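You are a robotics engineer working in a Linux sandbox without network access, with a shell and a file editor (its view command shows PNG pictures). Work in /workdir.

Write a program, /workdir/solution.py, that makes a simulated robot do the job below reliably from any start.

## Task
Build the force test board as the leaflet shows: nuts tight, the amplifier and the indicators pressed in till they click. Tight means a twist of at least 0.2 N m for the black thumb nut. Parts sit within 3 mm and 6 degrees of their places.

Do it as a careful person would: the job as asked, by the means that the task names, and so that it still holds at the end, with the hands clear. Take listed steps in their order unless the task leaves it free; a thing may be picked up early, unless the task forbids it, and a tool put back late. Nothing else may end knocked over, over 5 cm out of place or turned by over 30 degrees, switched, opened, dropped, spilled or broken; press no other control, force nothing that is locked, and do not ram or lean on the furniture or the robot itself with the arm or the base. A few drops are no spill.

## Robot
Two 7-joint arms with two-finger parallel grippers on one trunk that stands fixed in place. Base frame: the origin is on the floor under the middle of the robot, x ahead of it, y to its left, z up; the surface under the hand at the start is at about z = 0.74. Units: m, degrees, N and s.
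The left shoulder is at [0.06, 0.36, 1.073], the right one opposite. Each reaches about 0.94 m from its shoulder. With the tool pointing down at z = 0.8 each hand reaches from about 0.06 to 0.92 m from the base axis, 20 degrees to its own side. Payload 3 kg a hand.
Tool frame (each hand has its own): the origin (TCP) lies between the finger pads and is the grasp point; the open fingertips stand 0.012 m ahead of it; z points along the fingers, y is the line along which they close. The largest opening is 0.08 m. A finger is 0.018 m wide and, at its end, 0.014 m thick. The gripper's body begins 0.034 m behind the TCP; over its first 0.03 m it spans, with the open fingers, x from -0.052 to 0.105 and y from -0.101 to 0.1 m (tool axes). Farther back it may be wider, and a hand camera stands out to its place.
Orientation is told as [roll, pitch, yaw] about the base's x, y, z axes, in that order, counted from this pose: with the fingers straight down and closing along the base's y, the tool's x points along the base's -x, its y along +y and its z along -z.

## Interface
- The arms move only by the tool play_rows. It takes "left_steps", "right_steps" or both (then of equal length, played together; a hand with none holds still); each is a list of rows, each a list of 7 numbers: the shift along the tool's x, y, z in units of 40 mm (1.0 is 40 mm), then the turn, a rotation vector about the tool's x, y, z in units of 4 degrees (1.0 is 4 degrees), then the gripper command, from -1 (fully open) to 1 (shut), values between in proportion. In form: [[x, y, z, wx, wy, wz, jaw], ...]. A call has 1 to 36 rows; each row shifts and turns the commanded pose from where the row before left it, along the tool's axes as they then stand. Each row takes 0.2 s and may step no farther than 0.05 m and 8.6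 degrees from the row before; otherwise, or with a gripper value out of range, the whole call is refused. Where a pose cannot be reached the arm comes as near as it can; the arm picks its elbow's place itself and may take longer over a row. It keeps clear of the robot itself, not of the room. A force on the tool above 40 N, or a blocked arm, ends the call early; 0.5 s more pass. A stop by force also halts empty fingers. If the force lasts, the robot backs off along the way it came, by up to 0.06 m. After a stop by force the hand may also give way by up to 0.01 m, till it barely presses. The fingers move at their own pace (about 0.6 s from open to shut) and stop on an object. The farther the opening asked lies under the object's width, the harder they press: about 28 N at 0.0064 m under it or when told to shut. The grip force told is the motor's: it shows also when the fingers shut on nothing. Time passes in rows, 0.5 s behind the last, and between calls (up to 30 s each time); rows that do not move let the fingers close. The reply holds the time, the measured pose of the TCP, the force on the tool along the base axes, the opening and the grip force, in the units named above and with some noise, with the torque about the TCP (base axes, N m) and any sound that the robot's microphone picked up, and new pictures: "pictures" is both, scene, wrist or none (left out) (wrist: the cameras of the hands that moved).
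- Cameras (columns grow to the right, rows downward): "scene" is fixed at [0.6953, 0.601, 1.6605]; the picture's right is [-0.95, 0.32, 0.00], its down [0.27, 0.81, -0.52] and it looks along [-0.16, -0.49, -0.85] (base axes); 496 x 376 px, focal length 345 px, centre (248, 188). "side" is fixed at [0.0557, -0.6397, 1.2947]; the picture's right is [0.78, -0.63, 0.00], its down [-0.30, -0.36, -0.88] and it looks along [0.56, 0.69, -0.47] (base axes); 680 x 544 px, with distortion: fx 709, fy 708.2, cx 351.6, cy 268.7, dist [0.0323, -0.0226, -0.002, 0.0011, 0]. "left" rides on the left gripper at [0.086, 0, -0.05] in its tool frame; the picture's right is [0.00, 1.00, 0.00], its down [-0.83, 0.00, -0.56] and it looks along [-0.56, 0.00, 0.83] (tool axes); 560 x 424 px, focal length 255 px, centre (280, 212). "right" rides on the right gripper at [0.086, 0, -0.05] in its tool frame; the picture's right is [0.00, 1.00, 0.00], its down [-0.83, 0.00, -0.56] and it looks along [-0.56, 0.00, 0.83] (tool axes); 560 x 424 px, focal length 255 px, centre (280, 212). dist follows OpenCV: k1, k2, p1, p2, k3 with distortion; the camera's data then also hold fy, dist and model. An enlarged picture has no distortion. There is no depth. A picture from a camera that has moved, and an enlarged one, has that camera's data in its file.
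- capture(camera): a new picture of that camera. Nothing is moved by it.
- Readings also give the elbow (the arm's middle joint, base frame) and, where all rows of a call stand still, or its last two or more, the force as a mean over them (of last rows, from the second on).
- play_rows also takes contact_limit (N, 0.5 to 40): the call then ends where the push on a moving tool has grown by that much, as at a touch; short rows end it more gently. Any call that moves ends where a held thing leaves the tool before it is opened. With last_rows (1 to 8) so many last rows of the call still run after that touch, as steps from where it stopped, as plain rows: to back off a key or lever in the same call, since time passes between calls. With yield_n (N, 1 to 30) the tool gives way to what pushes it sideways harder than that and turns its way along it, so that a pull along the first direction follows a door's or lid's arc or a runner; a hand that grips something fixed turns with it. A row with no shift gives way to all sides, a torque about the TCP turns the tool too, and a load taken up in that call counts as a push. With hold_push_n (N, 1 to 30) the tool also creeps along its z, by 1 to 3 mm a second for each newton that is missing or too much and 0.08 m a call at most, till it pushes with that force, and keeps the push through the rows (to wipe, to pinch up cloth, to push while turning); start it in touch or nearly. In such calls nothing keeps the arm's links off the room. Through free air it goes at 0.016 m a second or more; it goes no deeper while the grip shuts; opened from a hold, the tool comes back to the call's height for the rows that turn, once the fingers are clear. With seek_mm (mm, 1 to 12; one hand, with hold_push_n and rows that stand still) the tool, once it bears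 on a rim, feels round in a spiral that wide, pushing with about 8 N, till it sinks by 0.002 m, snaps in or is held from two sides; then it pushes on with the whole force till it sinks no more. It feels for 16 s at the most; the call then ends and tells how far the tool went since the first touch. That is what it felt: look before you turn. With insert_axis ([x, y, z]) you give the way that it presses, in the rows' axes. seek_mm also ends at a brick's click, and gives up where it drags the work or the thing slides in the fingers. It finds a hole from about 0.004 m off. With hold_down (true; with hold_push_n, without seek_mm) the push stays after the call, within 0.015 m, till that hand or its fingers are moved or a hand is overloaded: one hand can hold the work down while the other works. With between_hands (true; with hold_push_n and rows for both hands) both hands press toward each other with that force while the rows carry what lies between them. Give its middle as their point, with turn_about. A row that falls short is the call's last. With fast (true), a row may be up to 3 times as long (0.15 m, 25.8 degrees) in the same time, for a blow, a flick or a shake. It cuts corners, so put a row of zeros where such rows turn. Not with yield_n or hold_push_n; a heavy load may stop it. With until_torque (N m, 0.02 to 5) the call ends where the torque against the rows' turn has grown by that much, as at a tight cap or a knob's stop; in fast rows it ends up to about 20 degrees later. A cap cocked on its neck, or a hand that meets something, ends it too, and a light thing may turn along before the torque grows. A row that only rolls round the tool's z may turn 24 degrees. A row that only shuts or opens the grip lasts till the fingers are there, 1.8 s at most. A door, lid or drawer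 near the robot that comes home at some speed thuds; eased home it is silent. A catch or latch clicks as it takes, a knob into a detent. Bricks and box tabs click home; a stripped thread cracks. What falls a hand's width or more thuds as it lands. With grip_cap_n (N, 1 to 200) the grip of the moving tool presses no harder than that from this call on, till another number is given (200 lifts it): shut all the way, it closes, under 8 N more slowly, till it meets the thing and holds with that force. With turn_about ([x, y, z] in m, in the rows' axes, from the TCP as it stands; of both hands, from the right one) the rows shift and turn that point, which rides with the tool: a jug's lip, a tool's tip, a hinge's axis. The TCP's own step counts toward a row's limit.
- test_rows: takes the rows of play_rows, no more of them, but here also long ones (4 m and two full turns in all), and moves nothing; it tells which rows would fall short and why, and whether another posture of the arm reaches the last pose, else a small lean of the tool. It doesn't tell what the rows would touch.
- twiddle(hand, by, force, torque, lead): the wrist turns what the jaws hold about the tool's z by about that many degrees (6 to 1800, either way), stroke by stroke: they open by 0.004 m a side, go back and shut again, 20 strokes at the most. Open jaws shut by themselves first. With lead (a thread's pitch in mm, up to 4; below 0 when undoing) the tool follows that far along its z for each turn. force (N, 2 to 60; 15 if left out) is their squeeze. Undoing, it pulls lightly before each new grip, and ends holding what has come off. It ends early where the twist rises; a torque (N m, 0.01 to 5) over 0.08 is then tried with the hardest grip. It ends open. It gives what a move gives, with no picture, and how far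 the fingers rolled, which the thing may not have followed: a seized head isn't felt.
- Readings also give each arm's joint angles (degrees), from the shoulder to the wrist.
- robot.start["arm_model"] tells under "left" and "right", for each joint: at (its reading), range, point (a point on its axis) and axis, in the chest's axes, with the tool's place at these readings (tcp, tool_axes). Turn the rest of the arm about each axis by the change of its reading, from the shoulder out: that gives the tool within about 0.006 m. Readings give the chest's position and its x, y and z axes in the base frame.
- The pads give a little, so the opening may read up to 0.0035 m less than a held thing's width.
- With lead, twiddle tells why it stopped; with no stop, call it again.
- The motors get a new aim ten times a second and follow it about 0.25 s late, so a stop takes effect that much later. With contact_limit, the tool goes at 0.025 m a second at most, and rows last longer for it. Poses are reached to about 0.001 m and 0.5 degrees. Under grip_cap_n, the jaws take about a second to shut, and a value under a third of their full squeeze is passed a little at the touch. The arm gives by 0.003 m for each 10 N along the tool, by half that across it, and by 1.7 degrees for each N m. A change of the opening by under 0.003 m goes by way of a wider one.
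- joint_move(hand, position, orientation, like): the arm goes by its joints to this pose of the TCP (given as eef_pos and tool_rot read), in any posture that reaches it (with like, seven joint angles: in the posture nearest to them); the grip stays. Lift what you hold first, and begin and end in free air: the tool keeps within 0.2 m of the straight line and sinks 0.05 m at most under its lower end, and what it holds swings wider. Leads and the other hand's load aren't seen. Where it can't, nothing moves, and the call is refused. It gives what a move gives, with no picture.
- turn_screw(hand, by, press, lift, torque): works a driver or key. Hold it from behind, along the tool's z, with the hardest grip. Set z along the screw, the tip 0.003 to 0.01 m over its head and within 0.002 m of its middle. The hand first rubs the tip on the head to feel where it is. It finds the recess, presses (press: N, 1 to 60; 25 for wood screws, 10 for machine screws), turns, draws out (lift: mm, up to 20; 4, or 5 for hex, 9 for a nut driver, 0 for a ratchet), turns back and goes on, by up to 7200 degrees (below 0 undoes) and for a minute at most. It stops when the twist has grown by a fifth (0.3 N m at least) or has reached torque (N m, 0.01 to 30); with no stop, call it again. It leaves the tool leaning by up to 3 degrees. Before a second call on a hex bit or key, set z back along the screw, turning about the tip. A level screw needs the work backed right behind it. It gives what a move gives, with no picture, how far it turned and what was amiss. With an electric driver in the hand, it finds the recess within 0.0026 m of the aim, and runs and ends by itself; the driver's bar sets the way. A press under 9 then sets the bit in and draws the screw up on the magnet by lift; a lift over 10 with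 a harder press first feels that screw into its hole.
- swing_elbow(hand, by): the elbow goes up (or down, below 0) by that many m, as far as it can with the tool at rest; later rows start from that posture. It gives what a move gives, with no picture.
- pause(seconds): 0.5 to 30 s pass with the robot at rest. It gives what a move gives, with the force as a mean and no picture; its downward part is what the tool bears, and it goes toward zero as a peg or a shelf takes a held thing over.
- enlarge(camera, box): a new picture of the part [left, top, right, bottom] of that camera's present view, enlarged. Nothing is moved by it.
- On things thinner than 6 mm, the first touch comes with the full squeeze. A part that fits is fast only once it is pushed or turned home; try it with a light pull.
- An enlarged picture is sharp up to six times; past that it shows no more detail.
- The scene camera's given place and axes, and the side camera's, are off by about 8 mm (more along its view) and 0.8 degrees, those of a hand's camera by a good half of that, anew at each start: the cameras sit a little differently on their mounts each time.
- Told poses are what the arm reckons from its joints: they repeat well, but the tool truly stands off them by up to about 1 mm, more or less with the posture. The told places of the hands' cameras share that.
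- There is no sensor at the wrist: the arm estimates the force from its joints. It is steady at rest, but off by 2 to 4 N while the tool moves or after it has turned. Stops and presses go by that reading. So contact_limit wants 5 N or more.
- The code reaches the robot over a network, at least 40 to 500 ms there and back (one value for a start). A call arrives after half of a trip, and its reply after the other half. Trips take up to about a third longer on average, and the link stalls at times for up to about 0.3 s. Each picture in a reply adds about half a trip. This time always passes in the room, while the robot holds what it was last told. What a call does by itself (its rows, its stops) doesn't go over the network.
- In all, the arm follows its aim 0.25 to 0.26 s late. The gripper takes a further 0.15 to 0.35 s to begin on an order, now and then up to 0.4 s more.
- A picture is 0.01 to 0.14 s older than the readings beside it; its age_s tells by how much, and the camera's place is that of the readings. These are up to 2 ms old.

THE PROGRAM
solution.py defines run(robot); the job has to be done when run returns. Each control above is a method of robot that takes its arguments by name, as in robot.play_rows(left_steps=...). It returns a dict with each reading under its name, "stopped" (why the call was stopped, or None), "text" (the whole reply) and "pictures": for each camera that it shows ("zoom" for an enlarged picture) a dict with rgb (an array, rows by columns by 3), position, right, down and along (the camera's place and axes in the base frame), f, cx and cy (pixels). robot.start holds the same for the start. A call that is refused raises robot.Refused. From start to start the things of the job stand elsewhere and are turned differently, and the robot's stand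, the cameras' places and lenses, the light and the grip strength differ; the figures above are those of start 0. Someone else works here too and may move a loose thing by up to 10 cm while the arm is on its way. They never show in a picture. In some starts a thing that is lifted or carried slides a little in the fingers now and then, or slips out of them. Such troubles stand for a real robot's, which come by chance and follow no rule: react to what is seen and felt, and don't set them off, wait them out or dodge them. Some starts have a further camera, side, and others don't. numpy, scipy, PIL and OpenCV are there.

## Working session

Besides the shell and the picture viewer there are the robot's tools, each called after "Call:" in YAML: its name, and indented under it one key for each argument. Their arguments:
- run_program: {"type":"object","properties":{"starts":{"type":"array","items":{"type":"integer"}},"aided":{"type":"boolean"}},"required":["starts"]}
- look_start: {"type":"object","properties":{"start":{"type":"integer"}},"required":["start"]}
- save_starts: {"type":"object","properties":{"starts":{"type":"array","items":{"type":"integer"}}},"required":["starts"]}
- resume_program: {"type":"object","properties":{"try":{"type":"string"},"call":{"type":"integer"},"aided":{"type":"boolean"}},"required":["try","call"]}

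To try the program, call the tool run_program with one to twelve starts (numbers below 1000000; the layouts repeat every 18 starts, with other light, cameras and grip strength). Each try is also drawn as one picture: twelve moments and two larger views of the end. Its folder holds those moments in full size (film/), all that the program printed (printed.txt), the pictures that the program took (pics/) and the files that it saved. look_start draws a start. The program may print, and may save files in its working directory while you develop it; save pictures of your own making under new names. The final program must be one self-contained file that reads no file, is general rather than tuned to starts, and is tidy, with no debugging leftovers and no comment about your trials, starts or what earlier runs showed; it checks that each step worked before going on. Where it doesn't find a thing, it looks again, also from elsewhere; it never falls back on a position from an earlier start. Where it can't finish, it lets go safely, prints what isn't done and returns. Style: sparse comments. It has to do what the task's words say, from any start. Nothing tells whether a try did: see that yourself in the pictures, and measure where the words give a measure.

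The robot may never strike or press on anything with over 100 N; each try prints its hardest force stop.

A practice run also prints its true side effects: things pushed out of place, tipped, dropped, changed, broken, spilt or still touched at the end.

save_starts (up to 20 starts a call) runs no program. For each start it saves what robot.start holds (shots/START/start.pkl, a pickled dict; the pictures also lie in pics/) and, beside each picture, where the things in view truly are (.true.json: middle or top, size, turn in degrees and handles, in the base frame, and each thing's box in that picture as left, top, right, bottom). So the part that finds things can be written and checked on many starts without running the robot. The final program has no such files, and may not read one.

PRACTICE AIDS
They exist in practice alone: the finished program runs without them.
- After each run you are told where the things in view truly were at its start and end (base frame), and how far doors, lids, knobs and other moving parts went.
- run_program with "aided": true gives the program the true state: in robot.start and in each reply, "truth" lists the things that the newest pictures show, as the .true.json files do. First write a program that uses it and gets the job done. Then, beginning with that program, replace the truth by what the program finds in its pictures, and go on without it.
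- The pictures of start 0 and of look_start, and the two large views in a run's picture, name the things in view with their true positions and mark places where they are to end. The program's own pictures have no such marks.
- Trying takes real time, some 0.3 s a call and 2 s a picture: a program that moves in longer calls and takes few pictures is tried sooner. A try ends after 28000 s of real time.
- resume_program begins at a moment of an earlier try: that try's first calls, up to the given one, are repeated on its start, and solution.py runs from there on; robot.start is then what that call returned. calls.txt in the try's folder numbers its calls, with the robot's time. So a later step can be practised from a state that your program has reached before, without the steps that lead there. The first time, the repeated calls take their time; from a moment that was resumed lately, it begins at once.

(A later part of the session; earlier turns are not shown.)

```bash
cd /workdir && cat src/a_core.py src/e_see.py
```

```text
"""Builds the force test board: finds the parts with the hand cameras and fits them in the leaflet's order."""
import itertools
from collections import namedtuple
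from contextlib import suppress
from functools import cached_property, lru_cache

import cv2
import numpy as np
from scipy import ndimage, sparse
from scipy.optimize import least_squares
from scipy.spatial.transform import Rotation

MM = 0.001
EX, EY, UP = np.eye(3)
TOOL_DOWN = np.diag([-1.0, 1.0, -1.0])
FINGERTIP = 12 * MM
PICTURE_SIZE = np.array([560.0, 424.0])


class Trouble(Exception):
    """A step did not work out."""


# ---------------------------------------------------------------- geometry

def vec(*values):
    return np.array(values, float)


def norm(v):
    return np.linalg.norm(v, axis=-1)


def dot(a, b):
    return (a * b).sum(-1)


def unit(v):
    return v / np.maximum(norm(v), 1e-12)[..., None]


def square_to(v, axis):
    """The direction nearest to v that is square to the axis."""
    return unit(v - dot(v, axis)[..., None] * axis)


def rotation(rotvec):
    return cv2.Rodrigues(np.asarray(rotvec, float))[0]


def turn(axis, degrees):
    return rotation(np.asarray(axis) * np.radians(degrees))


def angle(a, b):
    return np.degrees(np.arccos(np.clip(dot(unit(a), unit(b)), -1, 1)))


def angle_apart(a, b):
    return np.degrees(np.arccos(np.clip(((a * b).sum((-2, -1)) - 1) / 2, -1, 1)))


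def swing(a, b):
    """The shortest rotation vector that takes direction a to direction b."""
    axis = np.cross(a, b)
    if norm(axis) < 1e-9:
        axis = np.cross(a, EX if abs(a[0]) < 0.9 else EY)
    return unit(axis) * np.radians(angle(a, b))


def spokes(count, shift=0.0):
    a = (np.arange(count) + shift) * 2 * np.pi / count
    return np.stack([np.cos(a), np.sin(a), 0 * a], 1)


def heading(v):
    return float(np.degrees(np.arctan2(v[1], v[0])))


def wrap(degrees, about=0.0):
    return (degrees - about + 180) % 360 - 180 + about


class Pose(namedtuple("Pose", "p R")):
    """A place and its axes, or an array of them."""

    @staticmethod
    def stack(poses):
        return Pose(np.array([q.p for q in poses]), np.array([q.R for q in poses]))

    def take(self, index):
        return Pose(self.p[index], self.R[index])

    def __matmul__(self, other):
        return Pose(self.p + (self.R @ other.p[..., None])[..., 0], self.R @ other.R)

    def inverse(self):
        return Pose(-(self.p[..., None, :] @ self.R)[..., 0, :], self.R.swapaxes(-1, -2))

    def map(self, points):
        return (self.p if self.p.ndim == 1 else self.p[..., None, :]) + np.asarray(points) @ self.R.swapaxes(-1, -2)

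    def shifted(self, by):
        return Pose(self.p + by, self.R)

    def at_height(self, z):
        return Pose(vec(self.p[0], self.p[1], z), self.R)

    @property
    def axis(self):
        return self.R[..., 2]


def at(x, y, z, R=np.eye(3)):
    return Pose(vec(x, y, z) * MM, R)


def tool_axes(yaw=0.0, pitch=0.0):
    return turn(UP, yaw) @ turn(EY, pitch) @ TOOL_DOWN


def lean_and_yaw(R):
    lean = swing(-UP, R[:, 2])
    return lean, heading(-(rotation(-lean) @ R)[:, 0])


# ---------------------------------------------------------------- pictures

CAMERA = Pose(vec(0.086, 0, -0.05), turn(EY, -34.19) @ turn(UP, 90))


def seat(mount):
    return CAMERA @ Pose(mount[:3], rotation(mount[3:]))


class View:
    """A hand camera's picture, taken with the tool at tcp; mount corrects the camera's seat on the hand."""

    def __init__(self, picture, tcp, mount):
        shrink = 0.5 if picture["f"] > 800 else 1.0
        self.rgb = cv2.resize(np.uint8(picture["rgb"]), None, fx=shrink, fy=shrink, interpolation=cv2.INTER_AREA)
        self.f = float(picture["f"]) * shrink
        self.centre = vec(picture["cx"], picture["cy"]) * shrink - 0.5
        u, _, vt = np.linalg.svd(np.array([picture[k] for k in ("right", "down", "along")], float).T)
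        self.tool = Pose(np.array(tcp, float), u @ vt @ CAMERA.R.T)
        self.hidden = np.zeros(self.rgb.shape[:2], bool)
        self.remount(mount)

    def remount(self, mount):
        self.eye = self.tool @ seat(mount)

    @cached_property
    def edges(self):
        return Edges(self.rgb)

    def project(self, points):
        local = (np.asarray(points) - self.eye.p) @ self.eye.R
        return self.centre + self.f * local[..., :2] / np.maximum(local[..., 2:], 1e-3)

    def rays(self, pixels):
        flat = (np.asarray(pixels, float) - self.centre) / self.f
        return unit(np.concatenate([flat, np.ones_like(flat[..., :1])], -1) @ self.eye.R.T)

    def on_level(self, pixels, z):
        rays = self.rays(pixels)
        return self.eye.p + rays * (z - self.eye.p[2]) / np.minimum(rays[..., 2:], -1e-3)

    def scale(self, point):
        """Pixels to the metre at that point."""
        return self.f / max(float((point - self.eye.p) @ self.eye.axis), 1e-3)

    def inside(self, pixels, margin=0.0):
        size = np.array(self.rgb.shape[1::-1]) - 1
        return np.all((pixels >= margin) & (pixels <= size - margin), axis=-1)


def sample(image, pixels):
    pixels = np.asarray(pixels, np.float32)
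    shape = pixels.shape[:-1]
    grid = pixels.reshape(-1, shape[-1], 2)
    values = cv2.remap(image, grid[..., 0], grid[..., 1], cv2.INTER_LINEAR, borderMode=cv2.BORDER_REPLICATE)
    return values.reshape(shape + image.shape[2:])


# ---------------------------------------------------------------- arms

Posture = namedtuple("Posture", "stretch wrist roll bend spin")
STROKE = 190
ROLLS = [at(0, 0, 0, turn(UP, degrees)) for degrees in np.linspace(0, STROKE, 9)]


class Arm:
    UPPER, FORE, FORE_SKEW, WRIST_OFFSET, HAND = 0.3266, 0.3928, np.radians(12.1), 0.088, 0.207

    def __init__(self, robot, side):
        self.robot, self.side = robot, side
        self.sign = 1 if side == "left" else -1
        chest = Pose(np.array(robot.start["chest position"], float), np.array(robot.start["chest axes"], float).T)
        self.shoulder = chest.map(robot.start["arm_model"][side]["point"][0])
        self.mount = np.zeros(6)
        self.focal = robot.start["pictures"][side]["f"]
        self.jaw, self.parked, self.clicked, self.balks = -1.0, False, False, []
        self.easy_joints = list(robot.start[side + "_joint angles"])
        self.read(robot.start)
        self.aim = self.pose
        self.rest = Pose(self.shoulder + vec(0.3, self.sign * 0.14, 0.03), TOOL_DOWN)

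    def read(self, reply):
        self.reply = reply
        turned = Rotation.from_euler("xyz", reply[self.side + "_tool_rot"], degrees=True).as_matrix()
        self.pose = Pose(np.array(reply[self.side + "_eef_pos"], float), turned @ TOOL_DOWN)
        self.width = float(reply[self.side + "_width"])
        self.clicked |= "heard: snap" in reply.get("text", "")

    @property
    def holding(self):
        return self.jaw == 1 and self.width > 4 * MM

    def azimuth(self, point):
        return heading(point - self.shoulder)

    def posture(self, pose):
        """Where the wrist and the elbow go for that tool pose, with the elbow up."""
        z = pose.axis
        fore = unit((pose.p - self.shoulder) * vec(1, 1, 0)) - 0.3 * UP
        for _ in range(4):
            out = square_to(fore, z)
            wrist = pose.p - self.HAND * z - self.WRIST_OFFSET * out
            length, along = norm(wrist - self.shoulder), unit(wrist - self.shoulder)
            above = square_to(UP, along)
            d = np.minimum(length, self.UPPER + self.FORE)[..., None]
            dip = np.arccos(np.clip((d * d + self.FORE ** 2 - self.UPPER ** 2) / (2 * d * self.FORE), -1, 1))
            fore = along * np.cos(dip + self.FORE_SKEW) - above * np.sin(dip + self.FORE_SKEW)
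        spin = np.degrees(np.arctan2(dot(out, pose.R[..., 1]), -dot(out, pose.R[..., 0])))
        return Posture(length / (self.UPPER + self.FORE), wrist, angle(np.cross(fore, z), np.cross(above, along)),
                       angle(fore, z), wrap(-self.sign * spin, -45))

    def strain(self, pose):
        """0 for a pose at ease, more toward the joints' limits and where the arm has failed, infinite past the limits."""
        q = self.posture(pose)
        near = np.stack([(q.stretch - 0.88) / 0.1, (0.45 - q.stretch) / 0.09, (q.roll - 60) / 40, (35 - q.bend) / 21,
                         (q.bend - 130) / 20, (np.abs(q.spin + 45) - 115) / 35])
        failures = sum((norm(pose.p - balk.p) < 0.06) & (angle_apart(pose.R, balk.R) < 22) for balk in self.balks)
        return np.where(near.max(0) < 1, (np.maximum(near, 0) ** 2).sum(0) + 2.0 * failures, np.inf)

    def travel_time(self, pose):
        spin = np.abs(self.posture(pose).spin - self.posture(self.aim).spin)
        return np.maximum(norm(pose.p - self.aim.p) / 0.24, np.maximum(spin, angle_apart(pose.R, self.aim.R)) / 40)

    def between(self, a, b, step=0.048, turn_step=8.3):
        """Poses from a to b, turning the way that the last joint allows."""
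        (lean_a, yaw_a), (lean_b, yaw_b) = lean_and_yaw(a.R), lean_and_yaw(b.R)
        expected = (self.azimuth(b.p) - self.azimuth(a.p)
                    + self.sign * (self.posture(b).spin - self.posture(a).spin))
        twist = wrap(yaw_b - yaw_a, expected)
        sweep = np.hypot(twist, np.degrees(norm(lean_b - lean_a)))
        count = int(max(1, np.ceil(norm(b.p - a.p) / step), np.ceil(sweep / turn_step)))
        while True:
            poses = [Pose(a.p + t * (b.p - a.p), rotation(lean_a + t * (lean_b - lean_a)) @ tool_axes(yaw_a + t * twist))
                     for t in np.linspace(0, 1, count + 1)]
            if all(angle_apart(u.R, v.R) < 8.5 for u, v in zip(poses, poses[1:])):
                return poses[1:]
            count += 1

    def play(self, poses, shut=0, **options):
        """Plays poses as rows, so many of them first with the fingers shut; False if the arm was stopped on the way."""
        for first in range(0, len(poses), 36):
            chunk, rows = poses[first:first + 36], []
            for k, (last, pose) in enumerate(zip([self.aim] + chunk, chunk), first):
                change = last.inverse() @ pose
                spin = Rotation.from_matrix(change.R).as_rotvec(degrees=True)
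                rows.append([float(v) for v in (*change.p / 0.04, *spin / 4, 1 if k < shut else self.jaw)])
            self.read(self.robot.play_rows(**{self.side + "_steps": rows}, **options))
            self.arrived(chunk[-1])
            if self.reply["stopped"]:
                return False
        return True

    def arrived(self, goal):
        """Keeps track of the commanded pose, which the arm follows only to within its dead band."""
        slip = self.pose.p - goal.p
        twist = Rotation.from_matrix(self.pose.R @ goal.R.T).as_rotvec()
        if self.reply["stopped"] or norm(slip) > 2 * MM or norm(twist) > np.radians(1.2):
            self.aim = self.pose
        else:
            self.aim = Pose(goal.p + 0.2 * slip, rotation(0.2 * twist) @ goal.R)

    def move(self, *goals, step=0.048, **options):
        poses, last = [], self.aim
        for goal in goals:
            if norm(goal.p - last.p) > 1e-5 or angle_apart(goal.R, last.R) > 0.01:
                poses += self.between(last, goal, step) + [goal]
            last = goal
        return self.play(poses + [last], **options)

    def hold(self, rows=1, **options):
        self.play([self.aim] * rows, **options)

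    def set_opening(self, width):
        self.jaw = float(np.clip(1 - width / 0.04, -1, 1))

    def grip(self, width):
        self.set_opening(width)
        self.hold()

    def push(self, force, **options):
        down = [float(v) for v in -self.aim.R[2]]
        self.hold(4, hold_push_n=force, insert_axis=down, **options)
        self.aim = self.pose

    def rub(self, force, reach):
        """Rubs to and fro in three directions while the upright tool pushes down."""
        steps = (0.5, 1, 0.5, 0, -0.5, -1, -0.5, 0)
        self.play([self.aim.shifted(t * reach * way) for way in spokes(3) for t in steps], hold_push_n=force)
        self.aim = self.pose

    def stroke(self, sink):
        """Shuts the fingers, rolls clockwise while sinking that far, opens them as before and rolls back."""
        forth = [self.aim @ roll.shifted(d * UP) for roll, d in zip(ROLLS, np.linspace(0, sink, len(ROLLS)))]
        back = [Pose(forth[-1].p, pose.R) for pose in forth[::-1]]
        return self.play(forth + back + back[-1:] * 2, shut=len(forth))

    def unwind(self):
        """Takes the arm up and aside, and there into the posture that it had at the start."""
        self.move(self.aim.at_height(self.rest.p[2]), Pose(self.rest.p, self.aim.R))
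        if norm(self.pose.p - self.rest.p) < 0.1:
            self.read(self.robot.joint_move(hand=self.side, position=self.rest.p.tolist(), orientation=[0.0] * 3,
                                            like=self.easy_joints))
            self.aim = self.pose

    def look(self):
        return View(self.robot.capture(camera=self.side)["pictures"][self.side], self.pose.p, self.mount)

    def zoom(self, points, margin):
        """An enlarged picture that holds these points with that margin (m) round them."""
        eye = self.pose @ seat(self.mount)
        local = eye.inverse().map(np.reshape(points, (-1, 3)))
        depth = np.maximum(local[:, 2:], 0.02)
        pixels = PICTURE_SIZE / 2 + self.focal * local[:, :2] / depth
        pad = self.focal * margin * np.hypot(1, local[:, :2] / depth) / depth
        low, high = (pixels - pad).min(0), (pixels + pad).max(0)
        size = PICTURE_SIZE * np.clip(((high - low) / PICTURE_SIZE).max(), 1 / 6, 1)
        corner = np.clip((low + high - size) / 2, 0, PICTURE_SIZE - size)
        box = [float(v) for v in (*corner, *(corner + size))]
        return View(self.robot.enlarge(camera=self.side, box=box)["pictures"]["zoom"], self.pose.p, self.mount)


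# ---------------------------------------------------------------- finding the parts

LEAFLET_PRINT = np.array([(0, -215, 12), (0, 215, 12), (0, 215, 345), (0, -215, 345)]) * MM
OPEN_FINGERS = finger_points(0.08, 0.08)
LEAST_TINT = {"red": 0.25, "green": 0.25, "brass": 0.15, "blue": 0.02, "black": 0.4}


def tint_mask(view, tint, strict=False):
    r, g, b = cv2.split(np.log(cv2.GaussianBlur(view.rgb, (0, 0), 0.8).astype(np.float32) + 12))
    red, blue = r - g, b - (r + g) / 2
    if tint == "black":
        light = (r + g + b) / 3
        dark = (light < np.percentile(light[::4, ::4], 75) - (0.9 if strict else 0.35)) & (np.hypot(red, blue) < 0.3)
        if strict:
            dark &= cv2.morphologyEx(light, cv2.MORPH_BLACKHAT, np.ones((51, 51), np.uint8)) > 0.3
        return dark
    return {"red": red > 0.5, "green": (red < -0.3) & (blue < 0.2), "brass": (blue < -0.4) & (np.abs(red - 0.15) < 0.25),
            "blue": blue > 0.36, "any": np.hypot(red, blue - 0.05) > 0.27}[tint]


def outline(view, *clouds, grow=0):
    """The pixels that these convex clouds of points cover."""
    mask = np.zeros(view.rgb.shape[:2], np.uint8)
    for points in clouds:
        pixels = np.clip(view.project(points), -5000, 5000)
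        cv2.fillConvexPoly(mask, cv2.convexHull(np.int32(np.rint(pixels))), 1)
    return cv2.dilate(mask, np.ones((2 * grow + 1,) * 2, np.uint8)) > 0


def own_fingers(view):
    return outline(view, *np.split(view.tool.map(OPEN_FINGERS), 2), grow=4)


def large_patches(view, mask):
    _, labels, stats, _ = cv2.connectedComponentsWithStats(np.uint8(mask))
    return mask & (stats[:, cv2.CC_STAT_AREA] > 2600)[labels]


def shows(view, mask, points):
    """Whether the points fall on the picture, and on the mask."""
    pixels = np.rint(view.project(points))
    inside = view.inside(pixels)
    u, v = np.moveaxis(np.where(inside[..., None], pixels, 0).astype(np.int32), -1, 0)
    return inside, inside & mask[v, u]


def find_leaflet(views, tray):
    """The middle of the foot of the leaflet, which leans behind the tray."""
    guesses = [tray @ at(x, y, TABLE_LEVEL, turn(UP, yaw) @ LEAFLET_LEAN)
               for x in range(195, 260, 8) for y in range(-110, 111, 10) for yaw in range(-6, 7, 4)]
    best = fit(LEAFLET_SHAPE, views, guesses, stiffness((30, 30, 0.5), (0.3, 0.3, 5)), fine=1.0)[0]
    if best.score < 0.5:
        raise Trouble("the leaflet doesn't show")
    return Pose(best.pose.p, best.pose.R @ LEAFLET_LEAN.T)


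def tall_things(views, tray):
    """Columns round the large coloured things beside the tray, carved out by all the views."""
    solids = []
    masks = [(large_patches(view, tint_mask(view, "any")), own_fingers(view)) for view in views]
    for sign in (-1, 1):
        grid = np.mgrid[-250:250:5, 400:590:5, 40:270:10].transpose(1, 2, 3, 0) * vec(1, sign, 1)
        points = tray.map(grid * MM)
        votes, free = np.zeros(grid.shape[:3], int), np.zeros(grid.shape[:3], bool)
        for view, (coloured, hidden) in zip(views, masks):
            seen, taken = shows(view, ndimage.binary_closing(np.pad(coloured, 4, "edge"), iterations=3)[4:-4, 4:-4], points)
            votes += taken
            free |= seen & ~taken & ~shows(view, hidden, points)[1]
        tops = (grid[..., 2] * ((votes > 1) & ~free)).max(2)
        solids += [tray.map(slab(*grid[i, j, 0, :2], 3, 3, tops[i, j] + 10)) for i, j in zip(*np.nonzero(tops))]
    return solids


def sightings(view, tint, ground, leaflet):
    """Places where the view shows a patch of that tint, with the patches' sizes."""
    mask = tint_mask(view, tint, strict=True) & ~own_fingers(view)
    mask &= ~outline(view, leaflet.map(LEAFLET_PRINT @ LEAFLET_LEAN.T))
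    if tint == "black":
        share = cv2.GaussianBlur(np.float32(mask), (0, 0), 5)
        mask = (share > 0.5) & (share > cv2.dilate(share, np.ones((15, 15), np.uint8)) - 0.08)
    else:
        mask &= ~large_patches(view, mask)
    _, _, stats, centres = cv2.connectedComponentsWithStats(np.uint8(mask))
    for area, centre in zip(stats[1:, cv2.CC_STAT_AREA], centres[1:]):
        ray = view.rays(centre)
        place = ground.first_hit(view.eye.p, ray, 8 * MM)
        if area >= 10 and view.inside(centre, 6) and ground.holds(place):
            yield place + (tint == "blue") * 12 * MM * square_to(ray, UP), np.sqrt(area) / view.scale(place)


def guesses(kind, pose):
    if kind is PANEL:
        return jostled(pose, 4, 2, 40)
    tilts = [rotation(way * np.radians(tilt)) for tilt in range(0, 91 if kind.flips else 181, 30)
             for way in spokes(max(1, round(11 * np.sin(np.radians(tilt)))))]
    if kind.round:
        return [Pose(pose.p + 0.45 * kind.radius * way, R) for R in tilts for way in (*spokes(5), 0 * UP)]
    return [Pose(pose.p, R @ turn(UP, yaw)) for R in tilts for yaw in range(0, 180, 22)]


def jostled(pose, shift, spin, count):
    """The pose and some others round it, about that many mm and degrees off."""
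    steps = np.random.default_rng(0).normal(size=(count, 2, 3))
    return [pose] + [Pose(pose.p + shift * MM * a, rotation(np.radians(spin) * b) @ pose.R) for a, b in steps]


def squared(kind, pose):
    """The same pose of a round part with its y axis level."""
    return pose @ at(0, 0, 0, turn(UP, heading(pose.R[2]))) if kind.round else pose


def levelled(pose):
    """The nearest pose with one of the axes upright."""
    k = np.argmax(np.abs(pose.R[2]))
    return Pose(pose.p, rotation(swing(pose.R[:, k] * np.sign(pose.R[2, k]), UP)) @ pose.R)


def has_tint(kind, views, pose):
    masks = ((tint_mask(view, kind.tint), outline(view, pose.map(kind.shape.points))) for view in views)
    return kind is PANEL or any((tinted & covered).sum() > LEAST_TINT[kind.tint] * covered.sum() for tinted, covered in masks)


def recognise(kind, views, near, ground):
    """The likeliest pose of such a part lying near that one; its score is 0 if the tint is wrong."""
    def rating(found):
        points = found.pose.map(kind.shape.points)
        heights = ground.above(points) / MM
        if np.median(heights) < -1 or ground.above(points, 2).min() > 20 * MM:
            return 0.0
        return found.score - 0.025 * np.clip(abs(heights.min()) - 2, 0, 6)

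    fits = fit(kind.shape, views, guesses(kind, near), stiffness(30, 90), fine=0.45)
    again = [pose for found in fits[::2] for pose in jostled(found.pose, 1.2, 10, 6)]
    best = max(fits + fit(kind.shape, views, again, stiffness(30, 90), reach=2.5, fine=0.45), key=rating)
    pose = squared(kind, best.pose)
    if angle_apart(levelled(pose).R, pose.R) < 12:
        level = fit(kind.shape, views, [levelled(pose)], stiffness(3, (0.01, 0.01, 5)), reach=2, fine=0.45)[0]
        if level.score > best.score - 0.15:
            resting = ground.rest(kind.shape, level.pose)
            pose = resting if norm(resting.p - level.pose.p) < 2.5 * MM else level.pose
    return Part(kind, pose, rating(best) * has_tint(kind, views, pose))


def held_pose(kind, view, expected):
    """The pose of a part in the fingers: as expected, or slid down, or else shifted and tipped; None if it doesn't show."""
    across = view.tool.R[:, 1]
    down = square_to(-UP, across)
    aside = np.cross(across, down)
    frame = np.column_stack([aside, across, down])
    pitches = [0] if kind.shape is LAMP_SHAPE else range(-36, 37, 12)
    slid = [expected.shifted(d * MM * down) for d in range(-4, 17, 2)]
    tipped = [Pose(pose.p + d * MM * aside, turn(across, pitch) @ pose.R)
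              for pose in slid[::2] for d in range(-12, 13, 4) for pitch in pitches]
    best = fit(kind.shape, [view], [expected], stiffness((0.7, 0.5, 1.5), (1, 2, 1), frame), reach=2)[0]
    for poses, leeway, good in ((slid, (0.7, 0.5, 2), 0.62), (tipped, (3, 0.5, 3), 0.5)):
        if best.score < good:
            other = fit(kind.shape, [view], poses, stiffness(leeway, (1, 2 + len(pitches), 1), frame), reach=2.5)[0]
            best = other if other.score > best.score + 0.1 else best
    return best.pose if best.score > 0.3 else None


def find_parts(views, ground, leaflet):
    """All that may be a loose part in these wide views, the likeliest first."""
    hidden, parts = [own_fingers(view) for view in views], []
    for tint in LEAST_TINT:
        seen = [found for view in views for found in sightings(view, tint, ground, leaflet)]
        while seen:
            near = [norm(place - seen[0][0]) < 16 * MM for place, _ in seen]
            place, size = (np.median(column, 0) for column in zip(*itertools.compress(seen, near)))
            seen = [found for found, taken in zip(seen, near) if not taken]
            good = [view for view, mask in zip(views, hidden) if np.subtract(*np.int8(shows(view, mask, place)))]
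            good = sorted(good, key=lambda view: -view.scale(place))[:4]
            kinds = [kind for kind in SMALL_KINDS if kind.tint == tint and (tint != "green" or kind.round == (size < 24 * MM))]
            parts += [recognise(kind, good, Pose(place, np.eye(3)), ground) for kind in kinds if good]
    return distinct(part for part in parts if part.score > 0.25)


def distinct(parts):
    kept = []
    for part in sorted(parts, key=lambda part: -part.score):
        if all(norm(part.pose.p - other.pose.p) > 1.2 * min(part.kind.radius, other.kind.radius) for other in kept):
            kept.append(part)
    return kept
```

```bash
cd /workdir && cat src/f_plan.py src/d_world.py
```

```text
# ---------------------------------------------------------------- planning

FINGER_GAP = 9 * MM
Grasps = namedtuple("Grasps", "poses widths costs")
Move = namedtuple("Move", "arm hold width source targets rough")


@lru_cache
def grasps(kind):
    """The tool's poses in the part's frame at which the pads get a fair hold, on its band or from end to end."""
    low, high = kind.band
    line = np.linspace(low - high, high - low, 40)[:, None] / 2 * UP
    slants = [37, 41, 45, 49, 53, 127, 131, 135, 139, 143]
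    pitches = {wrap(sign * pitch) for pitch in (0, 10, 20, 30, 60, 75, 90, 105, 120, 150, 165, 180, *slants)
               for sign in (-1, 1) if pitch <= 90 or not kind.flips and kind is not PANEL}
    rows = []
    for (yaw, width), pitch in itertools.product(kind.widths.items(), sorted(pitches)):
        R = tool_axes(yaw, pitch)
        for x, z in itertools.product(range(-8, 9, 2) if abs(pitch) in slants else (-4, 0, 4), np.arange(3, 17, 1.5)):
            local = line @ R + vec(x, 0, z)
            bite = (high - low) * np.mean((np.abs(local[:, 0]) < 8) & (np.abs(local[:, 2] - 3.2) < 8))
            if bite > 3:
                cost = 0.4 * (min(high - low, 10) - min(bite, 10)) + 0.1 * abs(x) + 0.02 * abs(z - 6) + width / 50
                rows.append((Pose(((low + high) / 2 * UP - R @ vec(x, 0, z)) * MM, R), width * MM, cost))
    if kind.round:
        reach = 8.5 if kind.shape is LAMP_SHAPE else kind.widths[0] / 2 + 5
        for x, z, roll in itertools.product((-4, 0, 4), np.arange(reach, 3, -1.5), (-90, 90)):
            R = turn(EX, roll)
            rows.append((Pose(-R @ vec(x, 0, z) * MM, R), np.ptp(kind.shape.points[:, 2]), 1.5 + 0.1 * abs(x) + 0.1 * z))
    poses, widths, costs = zip(*rows)
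    return Grasps(Pose.stack(poses), np.array(widths), np.array(costs))


def rough_grasps(part):
    """Holds across any outline of the part as it lies; it may turn as the fingers shut."""
    rows = []
    for yaw, pitch, roll in itertools.product(range(0, 360, 10), range(-54, 55, 6), (-20, 0, 20)):
        R = part.pose.R.T @ tool_axes(yaw, pitch) @ turn(EX, roll)
        across = part.kind.shape.points @ R[:, 1]
        width = 3 * MM * np.ceil(np.ptp(across) / (3 * MM) - 0.3)
        for x, z in itertools.product((-5, 0, 5), (5, 10)) if width < 0.07 else ():
            centre = R @ vec(-x * MM, (across.max() + across.min()) / 2, -z * MM)
            rows.append((Pose(centre, R), width, 0.15 * (abs(x) + z) + 0.08 * width / MM))
    poses, widths, costs = zip(*rows)
    return Grasps(Pose.stack(poses), np.array(widths), np.array(costs))


def alike(kind, poses):
    """All the poses in which such a part looks as in these."""
    both = Pose.stack(poses).take(np.s_[:, None]) @ kind.likenesses
    return Pose(both.p.reshape(-1, 3), both.R.reshape(-1, 3, 3))


def awkwardness(arms, terrain, poses, options):
    """For each arm, each of the part's poses and each grasp, what speaks against having the hand there."""
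    tools = poses.take(np.s_[:, None]) @ options.poses
    costs = np.full((len(arms), *tools.p.shape[:2]), np.inf)
    for width in set(options.widths):
        chosen = (options.widths == width) & (tools.axis[..., 2] < -0.5) & (np.abs(tools.R[..., 2, 1]) < 0.55)
        strains = np.array([arm.strain(tools.take(chosen)) for arm in arms])
        reached = np.isfinite(strains).any(0)
        chosen[chosen] = reached
        costs[:, chosen] = strains[:, reached] + terrain.crowding(tools.take(chosen), finger_points(width, width + FINGER_GAP))
    return costs + 2.5 * (1 + tools.axis[..., 2]) + 0.5 * tools.R[..., 2, 1] ** 2


def free_spots(terrain, tray):
    """Free ground on the table and on the tray, as near the robot's middle as may be."""
    spots = []
    for x, level, ys in ((-160, TABLE_LEVEL, range(-330, 331, 30)), (-50, TRAY_LEVEL, (*range(-350, -170, 15), *range(180, 360, 15)))):
        free = [spot for spot in tray.map([vec(x, y, level) * MM for y in ys]) if terrain.above(spot, 35) > -MM]
        spots += sorted(free, key=lambda spot: abs(spot[1]))[:1]
    return spots


def resting_places(kind, terrain, tray):
    """Poses in which a part can be laid down on the way, upright or on its side."""
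    return [terrain.rest(kind.shape, Pose(spot, turn(UP, yaw) @ turn(EY, tilt)))
            for spot, tilt, yaw in itertools.product(free_spots(terrain, tray), (0, 90), range(0, 360, 30))
            if (not kind.flips and kind is not PANEL if tilt else yaw == 0 or not kind.round)]


def plan_shift(arms, terrain, tray, part):
    """A way to take the part to free ground anyhow, or None."""
    options = rough_grasps(part)
    targets = [terrain.rest(part.kind.shape, Pose(spot, turn(UP, yaw) @ part.pose.R))
               for spot in free_spots(terrain, tray)[:1] for yaw in (0, 90, 180, 270)]
    for _ in range(3 if targets else 0):
        total = awkwardness(arms, terrain, Pose.stack([part.pose]), options)[:, 0] + options.costs
        for a, g in zip(*np.unravel_index(np.argsort(total, None)[:200], total.shape)):
            hold = options.poses.take(g)
            if np.isfinite(total[a, g] + arms[a].strain(Pose.stack(targets) @ hold).min()):
                return Move(arms[a], hold, options.widths[g], part.pose, targets, True)
        terrain = terrain.shaved()
    return None


def has_room(arms, terrain, kind, goals):
    return np.isfinite(awkwardness(arms, terrain, alike(kind, goals), grasps(kind))).any()


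def plan_move(arms, terrain, tray, part, goals):
    """The best way to bring the part to one of the goals, or else to a resting place on the way; None if there is none."""
    kind, options = part.kind, grasps(part.kind)
    sources = alike(kind, [part.pose])
    picks = awkwardness(arms, terrain, sources, options)
    picks += np.array([0.5 * arm.parked + 0.15 * arm.travel_time(sources.take(np.s_[:, None]) @ options.poses) for arm in arms])
    start = picks.min(1) + options.costs
    finish = awkwardness(arms, terrain, alike(kind, goals), options).min(1)
    total, targets = start + finish, goals
    if total.min() > 12 and np.isfinite(start.min() + finish.min()):
        places = resting_places(kind, terrain, tray)
        drops = [[place, terrain.rest(kind.shape, place @ at(0, 0, 0, turn(EY, 10)))][:1 + (place.axis[2] < 0.5)] for place in places]
        ups = [awkwardness(arms, terrain, alike(kind, [place]), options).min(1) + options.costs + 4 for place in places]
        downs = [awkwardness(arms, terrain, alike(kind, poses), options).min(1) for poses in drops]
        onward = [(up + finish).min() for up in ups]
        onward = [min(direct, *((up + down).min() + rest for down, rest in zip(downs, onward))) for up, direct in zip(ups, onward)]
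        for poses, down, rest in zip(drops, downs, onward):
            if (start + down).min() + rest < total.min():
                total, targets = start + down + rest, poses
    if not np.isfinite(total.min()):
        return None
    a, g = np.unravel_index(total.argmin(), total.shape)
    return Move(arms[a], options.poses.take(g), options.widths[g], sources.take(picks[a, :, g].argmin()), targets, False)


def plan_release(move, terrain, kind, targets, most):
    """The best pose for the held part on a target, the lift (if possible, up to most) that the hand needs there, and which target."""
    parts = Pose.stack(targets) if move.rough else alike(kind, targets)
    tools, fingers = parts @ move.hold, finger_points(move.width, move.width + FINGER_GAP)
    costs, lifts = np.full(len(tools.p), np.inf), np.zeros(len(tools.p))
    for lift in np.arange(most + 6 * MM, -1e-6, -MM):
        crowding = terrain.crowding(tools.shifted(lift * UP), fingers) + 2 * lift / most + 1.5 * max(lift - most, 0) / MM
        lifts[crowding < costs + 0.3] = lift
        costs = np.minimum(costs, crowding)
    costs += move.arm.strain(tools) + 0.3 * move.arm.travel_time(tools) + 2.5 * (1 + tools.axis[:, 2])
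    best = np.argmin(costs)
    if not np.isfinite(costs[best]):
        raise Trouble(f"no room to let go of the {kind.name} as it is held")
    return parts.take(best), lifts[best], best * len(targets) // len(costs)


def plan_way(arm, terrain, goal, points, hub):
    """Corners of the shortest free way to the goal for the tool with these points; it may swerve toward the hub."""
    def corners(pose, z):
        raised = pose.at_height(max(z, pose.p[2]))
        return [[raised], [raised, raised.shifted(0.08 * unit((hub - pose.p) * vec(1, 1, 0)))]]

    low = min(arm.aim.p[2], goal.p[2])
    ways = [(z + 0.05 * len(out + back), out + back[::-1]) for z in np.arange(low, max(low, 1.1) + 0.01, 0.02)
            for out in corners(arm.aim, z) for back in corners(goal, z)]
    free = []
    for _, way in sorted(ways, key=lambda entry: entry[0]):
        poses = Pose.stack([pose for a, b in zip(way, way[1:]) for pose in arm.between(a, b, 0.015, 6)])
        close, wide = terrain.gaps(poses, np.vstack([points, BODY_POINTS]), 7, 18)
        ends = np.minimum(norm((poses.p - arm.aim.p)[:, :2]), norm((poses.p - goal.p)[:, :2])) < 0.04
        if (close > 10 * MM).all() and ((wide > 15 * MM) | ends).all():
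            if np.isfinite(arm.strain(poses)).all():
                return way + [goal]
            free.append(way)
    if not free:
        raise Trouble("no free way for the hand")
    return free[0] + [goal]


def viewpoints(arm, terrain, points, distance, count, turned=False):
    """Tool poses that show the points from several sides; turned ones also differ in how the hand is turned."""
    centre = points.mean(0)
    axes = np.array([tool_axes(yaw, pitch) for yaw in range(0, 360, 15) for pitch in range(-20, 41, 10)])
    spots = np.array(list(itertools.product(np.linspace(-0.7, 0.7, 7), (-0.5, -0.2, 0.08), [1])))
    rays = (unit(spots) @ CAMERA.R.T @ axes.swapaxes(1, 2)).reshape(-1, 3)
    R, off_axis = np.repeat(axes, len(spots), 0), np.tile(norm(np.abs(spots[:, :2]) - (0.3, 0.15)), len(axes))
    for away in (distance, 1.25 * distance, 1.5 * distance):
        tools = Pose(centre - away * rays - R @ CAMERA.p, R)
        local = (tools @ CAMERA).inverse().map(points)
        pixels = PICTURE_SIZE / 2 + arm.focal * local[..., :2] / local[..., 2:]
        sight = centre - np.linspace(0.035, away, 20)[:, None] * rays[:, None]
        cost = arm.strain(tools) + 2 * off_axis ** 2 + ((angle(rays, -UP) - 33) / 18) ** 2
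        good = np.flatnonzero(np.isfinite(cost) & ((pixels > 15) & (pixels < (545, 282))).all((1, 2))
                              & (terrain.above(sight, 7).min(1) > 0) & (tools.p[:, 2] < 1.08))
        good = good[terrain.airy(tools.take(good), OPEN_FINGERS)]
        if len(good) and angle(rays[good], rays[good].mean(0)).max() > 20:
            break
    if not len(good):
        raise Trouble("no place to look from")
    tools, rays, cost = tools.take(good), rays[good], cost[good]
    chosen = [np.argmin(cost + 0.4 * arm.travel_time(tools))]
    while len(chosen) < count:
        apart = np.min([angle(rays, rays[k]) for k in chosen], 0)
        twist = np.min([angle_apart(tools.R, tools.R[k]) + angle(tools.axis, tools.axis[k]) for k in chosen], 0)
        chosen.append(np.argmin(cost + 0.3 * np.maximum(40 - apart, 0) + (-0.05 if turned else 0.06) * np.minimum(twist, 110)))
    return [tools.take(k) for k in chosen]


# ---------------------------------------------------------------- the kit and the room round it

class Kind:
    """A kind of part; all in mm.

    The fingers hold it on its band of heights, across one of its widths (by the tool's yaw). Over the base its middle
    first meets the board at the height touch, may be let go at entry, and ends at seat, after so much thread.
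    """

    def __init__(self, name, shape, tint, band, widths, places, touch, entry, seat, thread=0.0, turns=24, flips=False):
        self.name, self.shape, self.tint, self.band, self.widths = name, shape, tint, band, widths
        self.seats = [at(x, y, seat) for x, y in places]
        self.touch, self.entry, self.thread = (touch - seat) * MM, (entry - seat) * MM, thread * MM
        self.round, self.flips = turns > 2, flips
        self.radius, self.top = float(norm(shape.points).max()), float(shape.points[:, 2].max())
        spins = np.array([turn(EY, flip) @ turn(UP, 360 / turns * k) for flip in (0, 180)[:1 + flips] for k in range(turns)])
        self.likenesses = Pose(np.zeros((len(spins), 3)), spins)


AMPLIFIER = Kind("amplifier", AMPLIFIER_SHAPE, "green", (-4, 12), {90: 29.5, 0: 51.5}, [(0, 0)], 22, 19, 15.5, turns=2)
DAMPER = Kind("rubber damper", DAMPER_SHAPE, "black", (-4.5, 4.5), {0: 38}, STUDS, 67.5, 52, 6.5, flips=True)
CELL = Kind("load cell", CELL_SHAPE, "blue", (-7.5, 7.5), {0: 34}, STUDS, 70.5, 54, 19.5, flips=True)
SPACER = Kind("brass spacer", SPACER_SHAPE, "brass", (-4.1, 4.1), {0: 24}, STUDS, 67, 52, 32, flips=True)
PANEL = Kind("panel", PANEL_SHAPE, None, (-4, 4), {90: 55, -90: 55}, [(0, 0)], 66.5, 44, 40.5, turns=1)
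NUT = Kind("thumb nut", NUT_SHAPE, "black", (-2.6, 6.6), {0: 27.4}, STUDS, 69.5, 61, 51.5, thread=7.5)
GREEN_LAMP = Kind("green indicator", LAMP_SHAPE, "green", (-3.5, 6), {0: 14}, LAMP_HOLES[:1], 55.5, 52.5, 48)
RED_LAMP = Kind("red indicator", LAMP_SHAPE, "red", (-3.5, 6), {0: 14}, LAMP_HOLES[1:], 55.5, 52.5, 48)
SMALL_KINDS = AMPLIFIER, DAMPER, CELL, SPACER, NUT, GREEN_LAMP, RED_LAMP


def tinted_like(kind):
    return [other for other in (*SMALL_KINDS, PANEL) if other.tint == kind.tint]


class Part(namedtuple("Part", "kind pose score")):
    @property
    def points(self):
        return self.pose.map(self.kind.shape.points)


TABLE_LEVEL, TRAY_LEVEL = -20.5, -10.5
PANEL_REST = at(125, 0, 5.5)
LEAFLET_LEAN = turn(EY, 28.5)


def slab(x, y, half_x, half_y, top):
    return np.array([(x + a * half_x, y + b * half_y, top) for a in (-1, 1) for b in (-1, 1)]) * MM


def post(x, y, radius, top):
    return (spokes(12) * radius + vec(x, y, top)) * MM


TRAY_SOLIDS = [slab(45, 0, 130, 389, TRAY_LEVEL), slab(-10, -193.5, 12, 26, -2.5), slab(0, 0, 15, 133, 0),
               *(slab(0, y, 48, 10, 0) for y in (-100, 100)),
               *(slab(125, y, 27, 10, 1.5) for y in (-68, 68)),
               *(post(104.3, -174.4 - 42.6 * k, 10, -0.5) for k in range(5)),
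               *(post(-10, y, 3, -5) for y in (-338, -273.5)),
               *(post(x, y, 3, -5) for x in (-5, 100.5) for y in (190, 265, 335))]
BASE_SOLIDS = [slab(0, 0, 40, 125, 1.5), slab(0, 0, 12, 26, 9.5), *(post(x, y, 4, 62.5) for x, y in STUDS)]
FENCE_SOLIDS = [slab(0, y, 450, 100, 230) for y in (-680, 680)]


def leaflet_solids(foot):
    steps = np.arange(0, 340, 3)
    return [foot.map(slab(x + 100, 0, 100, 211, z + 2)) for x, z in zip(steps * LEAFLET_LEAN[0, 2], (steps + 3) * LEAFLET_LEAN[2, 2])]


def skin(x, y, z, spacing):
    """Points on the faces of the box with these ranges (mm)."""
    axes = [np.linspace(*span, int(np.ceil(abs(span[1] - span[0]) / spacing)) + 1) for span in (x, y, z)]
    grid = np.stack(np.meshgrid(*axes, indexing="ij"), -1)
    outside = np.ones(grid.shape[:3], bool)
    outside[1:-1, 1:-1, 1:-1] = False
    return grid[outside] * MM


def finger_points(inner, outer):
    """The room that the fingers sweep between two openings."""
    a, b = inner / 2 / MM, outer / 2 / MM
    one = np.vstack([skin((-9, 9), (a, b + 14.5), (-5.5, 12), 6), skin((-10.5, 10.5), (a + 8, b + 26), (-34, -5.5), 8)])
    return np.vstack([one, one * vec(1, -1, 1)])


BODY_POINTS = np.vstack([skin((-15, 15), (-102, 102), (-40, -34), 14), skin((-20, 20), (-102, 102), (-51, -50), 14),
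                         skin((-27, 27), (-102, 102), (-112, -66), 18), skin((-53, -30), (-32, 32), (-83, -45), 14),
                         skin((28, 80), (-6, 6), (-95, -76), 14),
                         skin((-12, 12), (-12, 12), (-12, 12), 12) @ turn(EY, -34).T + vec(93, 0, -66) * MM,
                         *((spokes(18) * 48 - z * UP) * MM for z in range(112, 260, 18))])


class Terrain:
    """The heights of things round the board, on a millimetre grid."""

    def __init__(self, corner, height):
        self.corner, self.height, self.widened = corner, height, {}

    @staticmethod
    def table(board):
        return Terrain(board.p[:2] - vec(0.45, 0.7), np.full((900, 1400), board.p[2] + TABLE_LEVEL * MM, np.float32))

    def plus(self, solids):
        height = self.height.copy()
        for points in solids:
            cells = np.clip(np.rint((points[:, :2] - self.corner) / MM), 0, np.array(height.shape) - 1).astype(np.int32)
            (x0, y0), (x1, y1) = cells.min(0), cells.max(0) + 1
            cover = np.zeros((x1 - x0, y1 - y0), np.float32)
            cv2.fillConvexPoly(cover, cv2.convexHull(np.int32(cells[:, ::-1] - (y0, x0))), float(points[:, 2].max()))
            np.maximum(height[x0:x1, y0:y1], cover, out=height[x0:x1, y0:y1])
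        return Terrain(self.corner, height)

    def shaved(self):
        """The same with less of a margin round things."""
        return Terrain(self.corner, cv2.erode(self.height, np.ones((3, 3), np.uint8)) - 0.6 * MM)

    def holds(self, place):
        """Whether that place lies in the part of the table that the hands work on."""
        return bool(np.all(np.abs(place[:2] - self.corner - vec(0.47, 0.7)) < vec(0.32, 0.56)))

    def above(self, points, margin=0):
        """How far the points lie over the highest thing within that margin (mm) of them."""
        if margin not in self.widened:
            self.widened[margin] = cv2.dilate(self.height, np.ones((2 * margin + 1,) * 2, np.uint8))
        x, y = (np.clip(((points[..., k] - self.corner[k]) / MM + 0.5).astype(np.int32), 0, self.height.shape[k] - 1)
                for k in (0, 1))
        return points[..., 2] - self.widened[margin][x, y]

    def gaps(self, poses, points, *margins):
        """For each margin and pose, the least height of these points of the tool over the terrain."""
        gaps = np.empty((len(margins), len(poses.p)))
        for first in range(0, len(poses.p), 200):
            placed = poses.take(slice(first, first + 200)).map(points)
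            gaps[:, first:first + 200] = [self.above(placed, margin).min(1) for margin in margins]
        return gaps

    def crowding(self, poses, fingers):
        """0 for a hand with room round it, more where it is tight, infinite where it would touch."""
        cost = np.full(len(poses.p), np.inf)
        close, wide = self.gaps(poses, fingers, 2, 7) / MM
        free = np.flatnonzero(close > 1.8)
        body_close, body_wide = self.gaps(poses.take(free), BODY_POINTS, 7, 18) / MM
        tight = (0.6 * np.clip(3.5 - close[free], 0, 2) + 0.25 * np.clip(1.8 - wide[free], 0, 5)
                 + 0.2 * np.clip(10 - body_close, 0, 8) + 0.05 * np.clip(12 - body_wide, 0, 25))
        cost[free] = np.where(body_close > 3, tight, np.inf)
        return cost

    def airy(self, poses, points):
        """Whether the tool, with these points beside its body, keeps well away from everything."""
        return self.gaps(poses, np.vstack([points, BODY_POINTS]), 18)[0] > 15 * MM

    def rest(self, shape, pose):
        """That pose, lowered or raised till the shape rests on the terrain."""
        return pose.shifted(UP * (0.3 * MM - self.above(pose.map(shape.points)).min()))

    def in_sight(self, eye, points):
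        """The share of these points that nothing hides from the eye."""
        lines = points[:, None] + np.arange(4 * MM, 0.12, 2 * MM)[:, None] * unit(eye - points)[:, None]
        return float(np.mean(self.above(lines).min(1) > 0))

    def first_hit(self, eye, ray, lift):
        """Where a ray comes down to that height over the terrain."""
        points = eye + np.arange(0.05, 0.8, 2 * MM)[:, None] * ray
        return points[np.argmax(self.above(points) < lift)]
```

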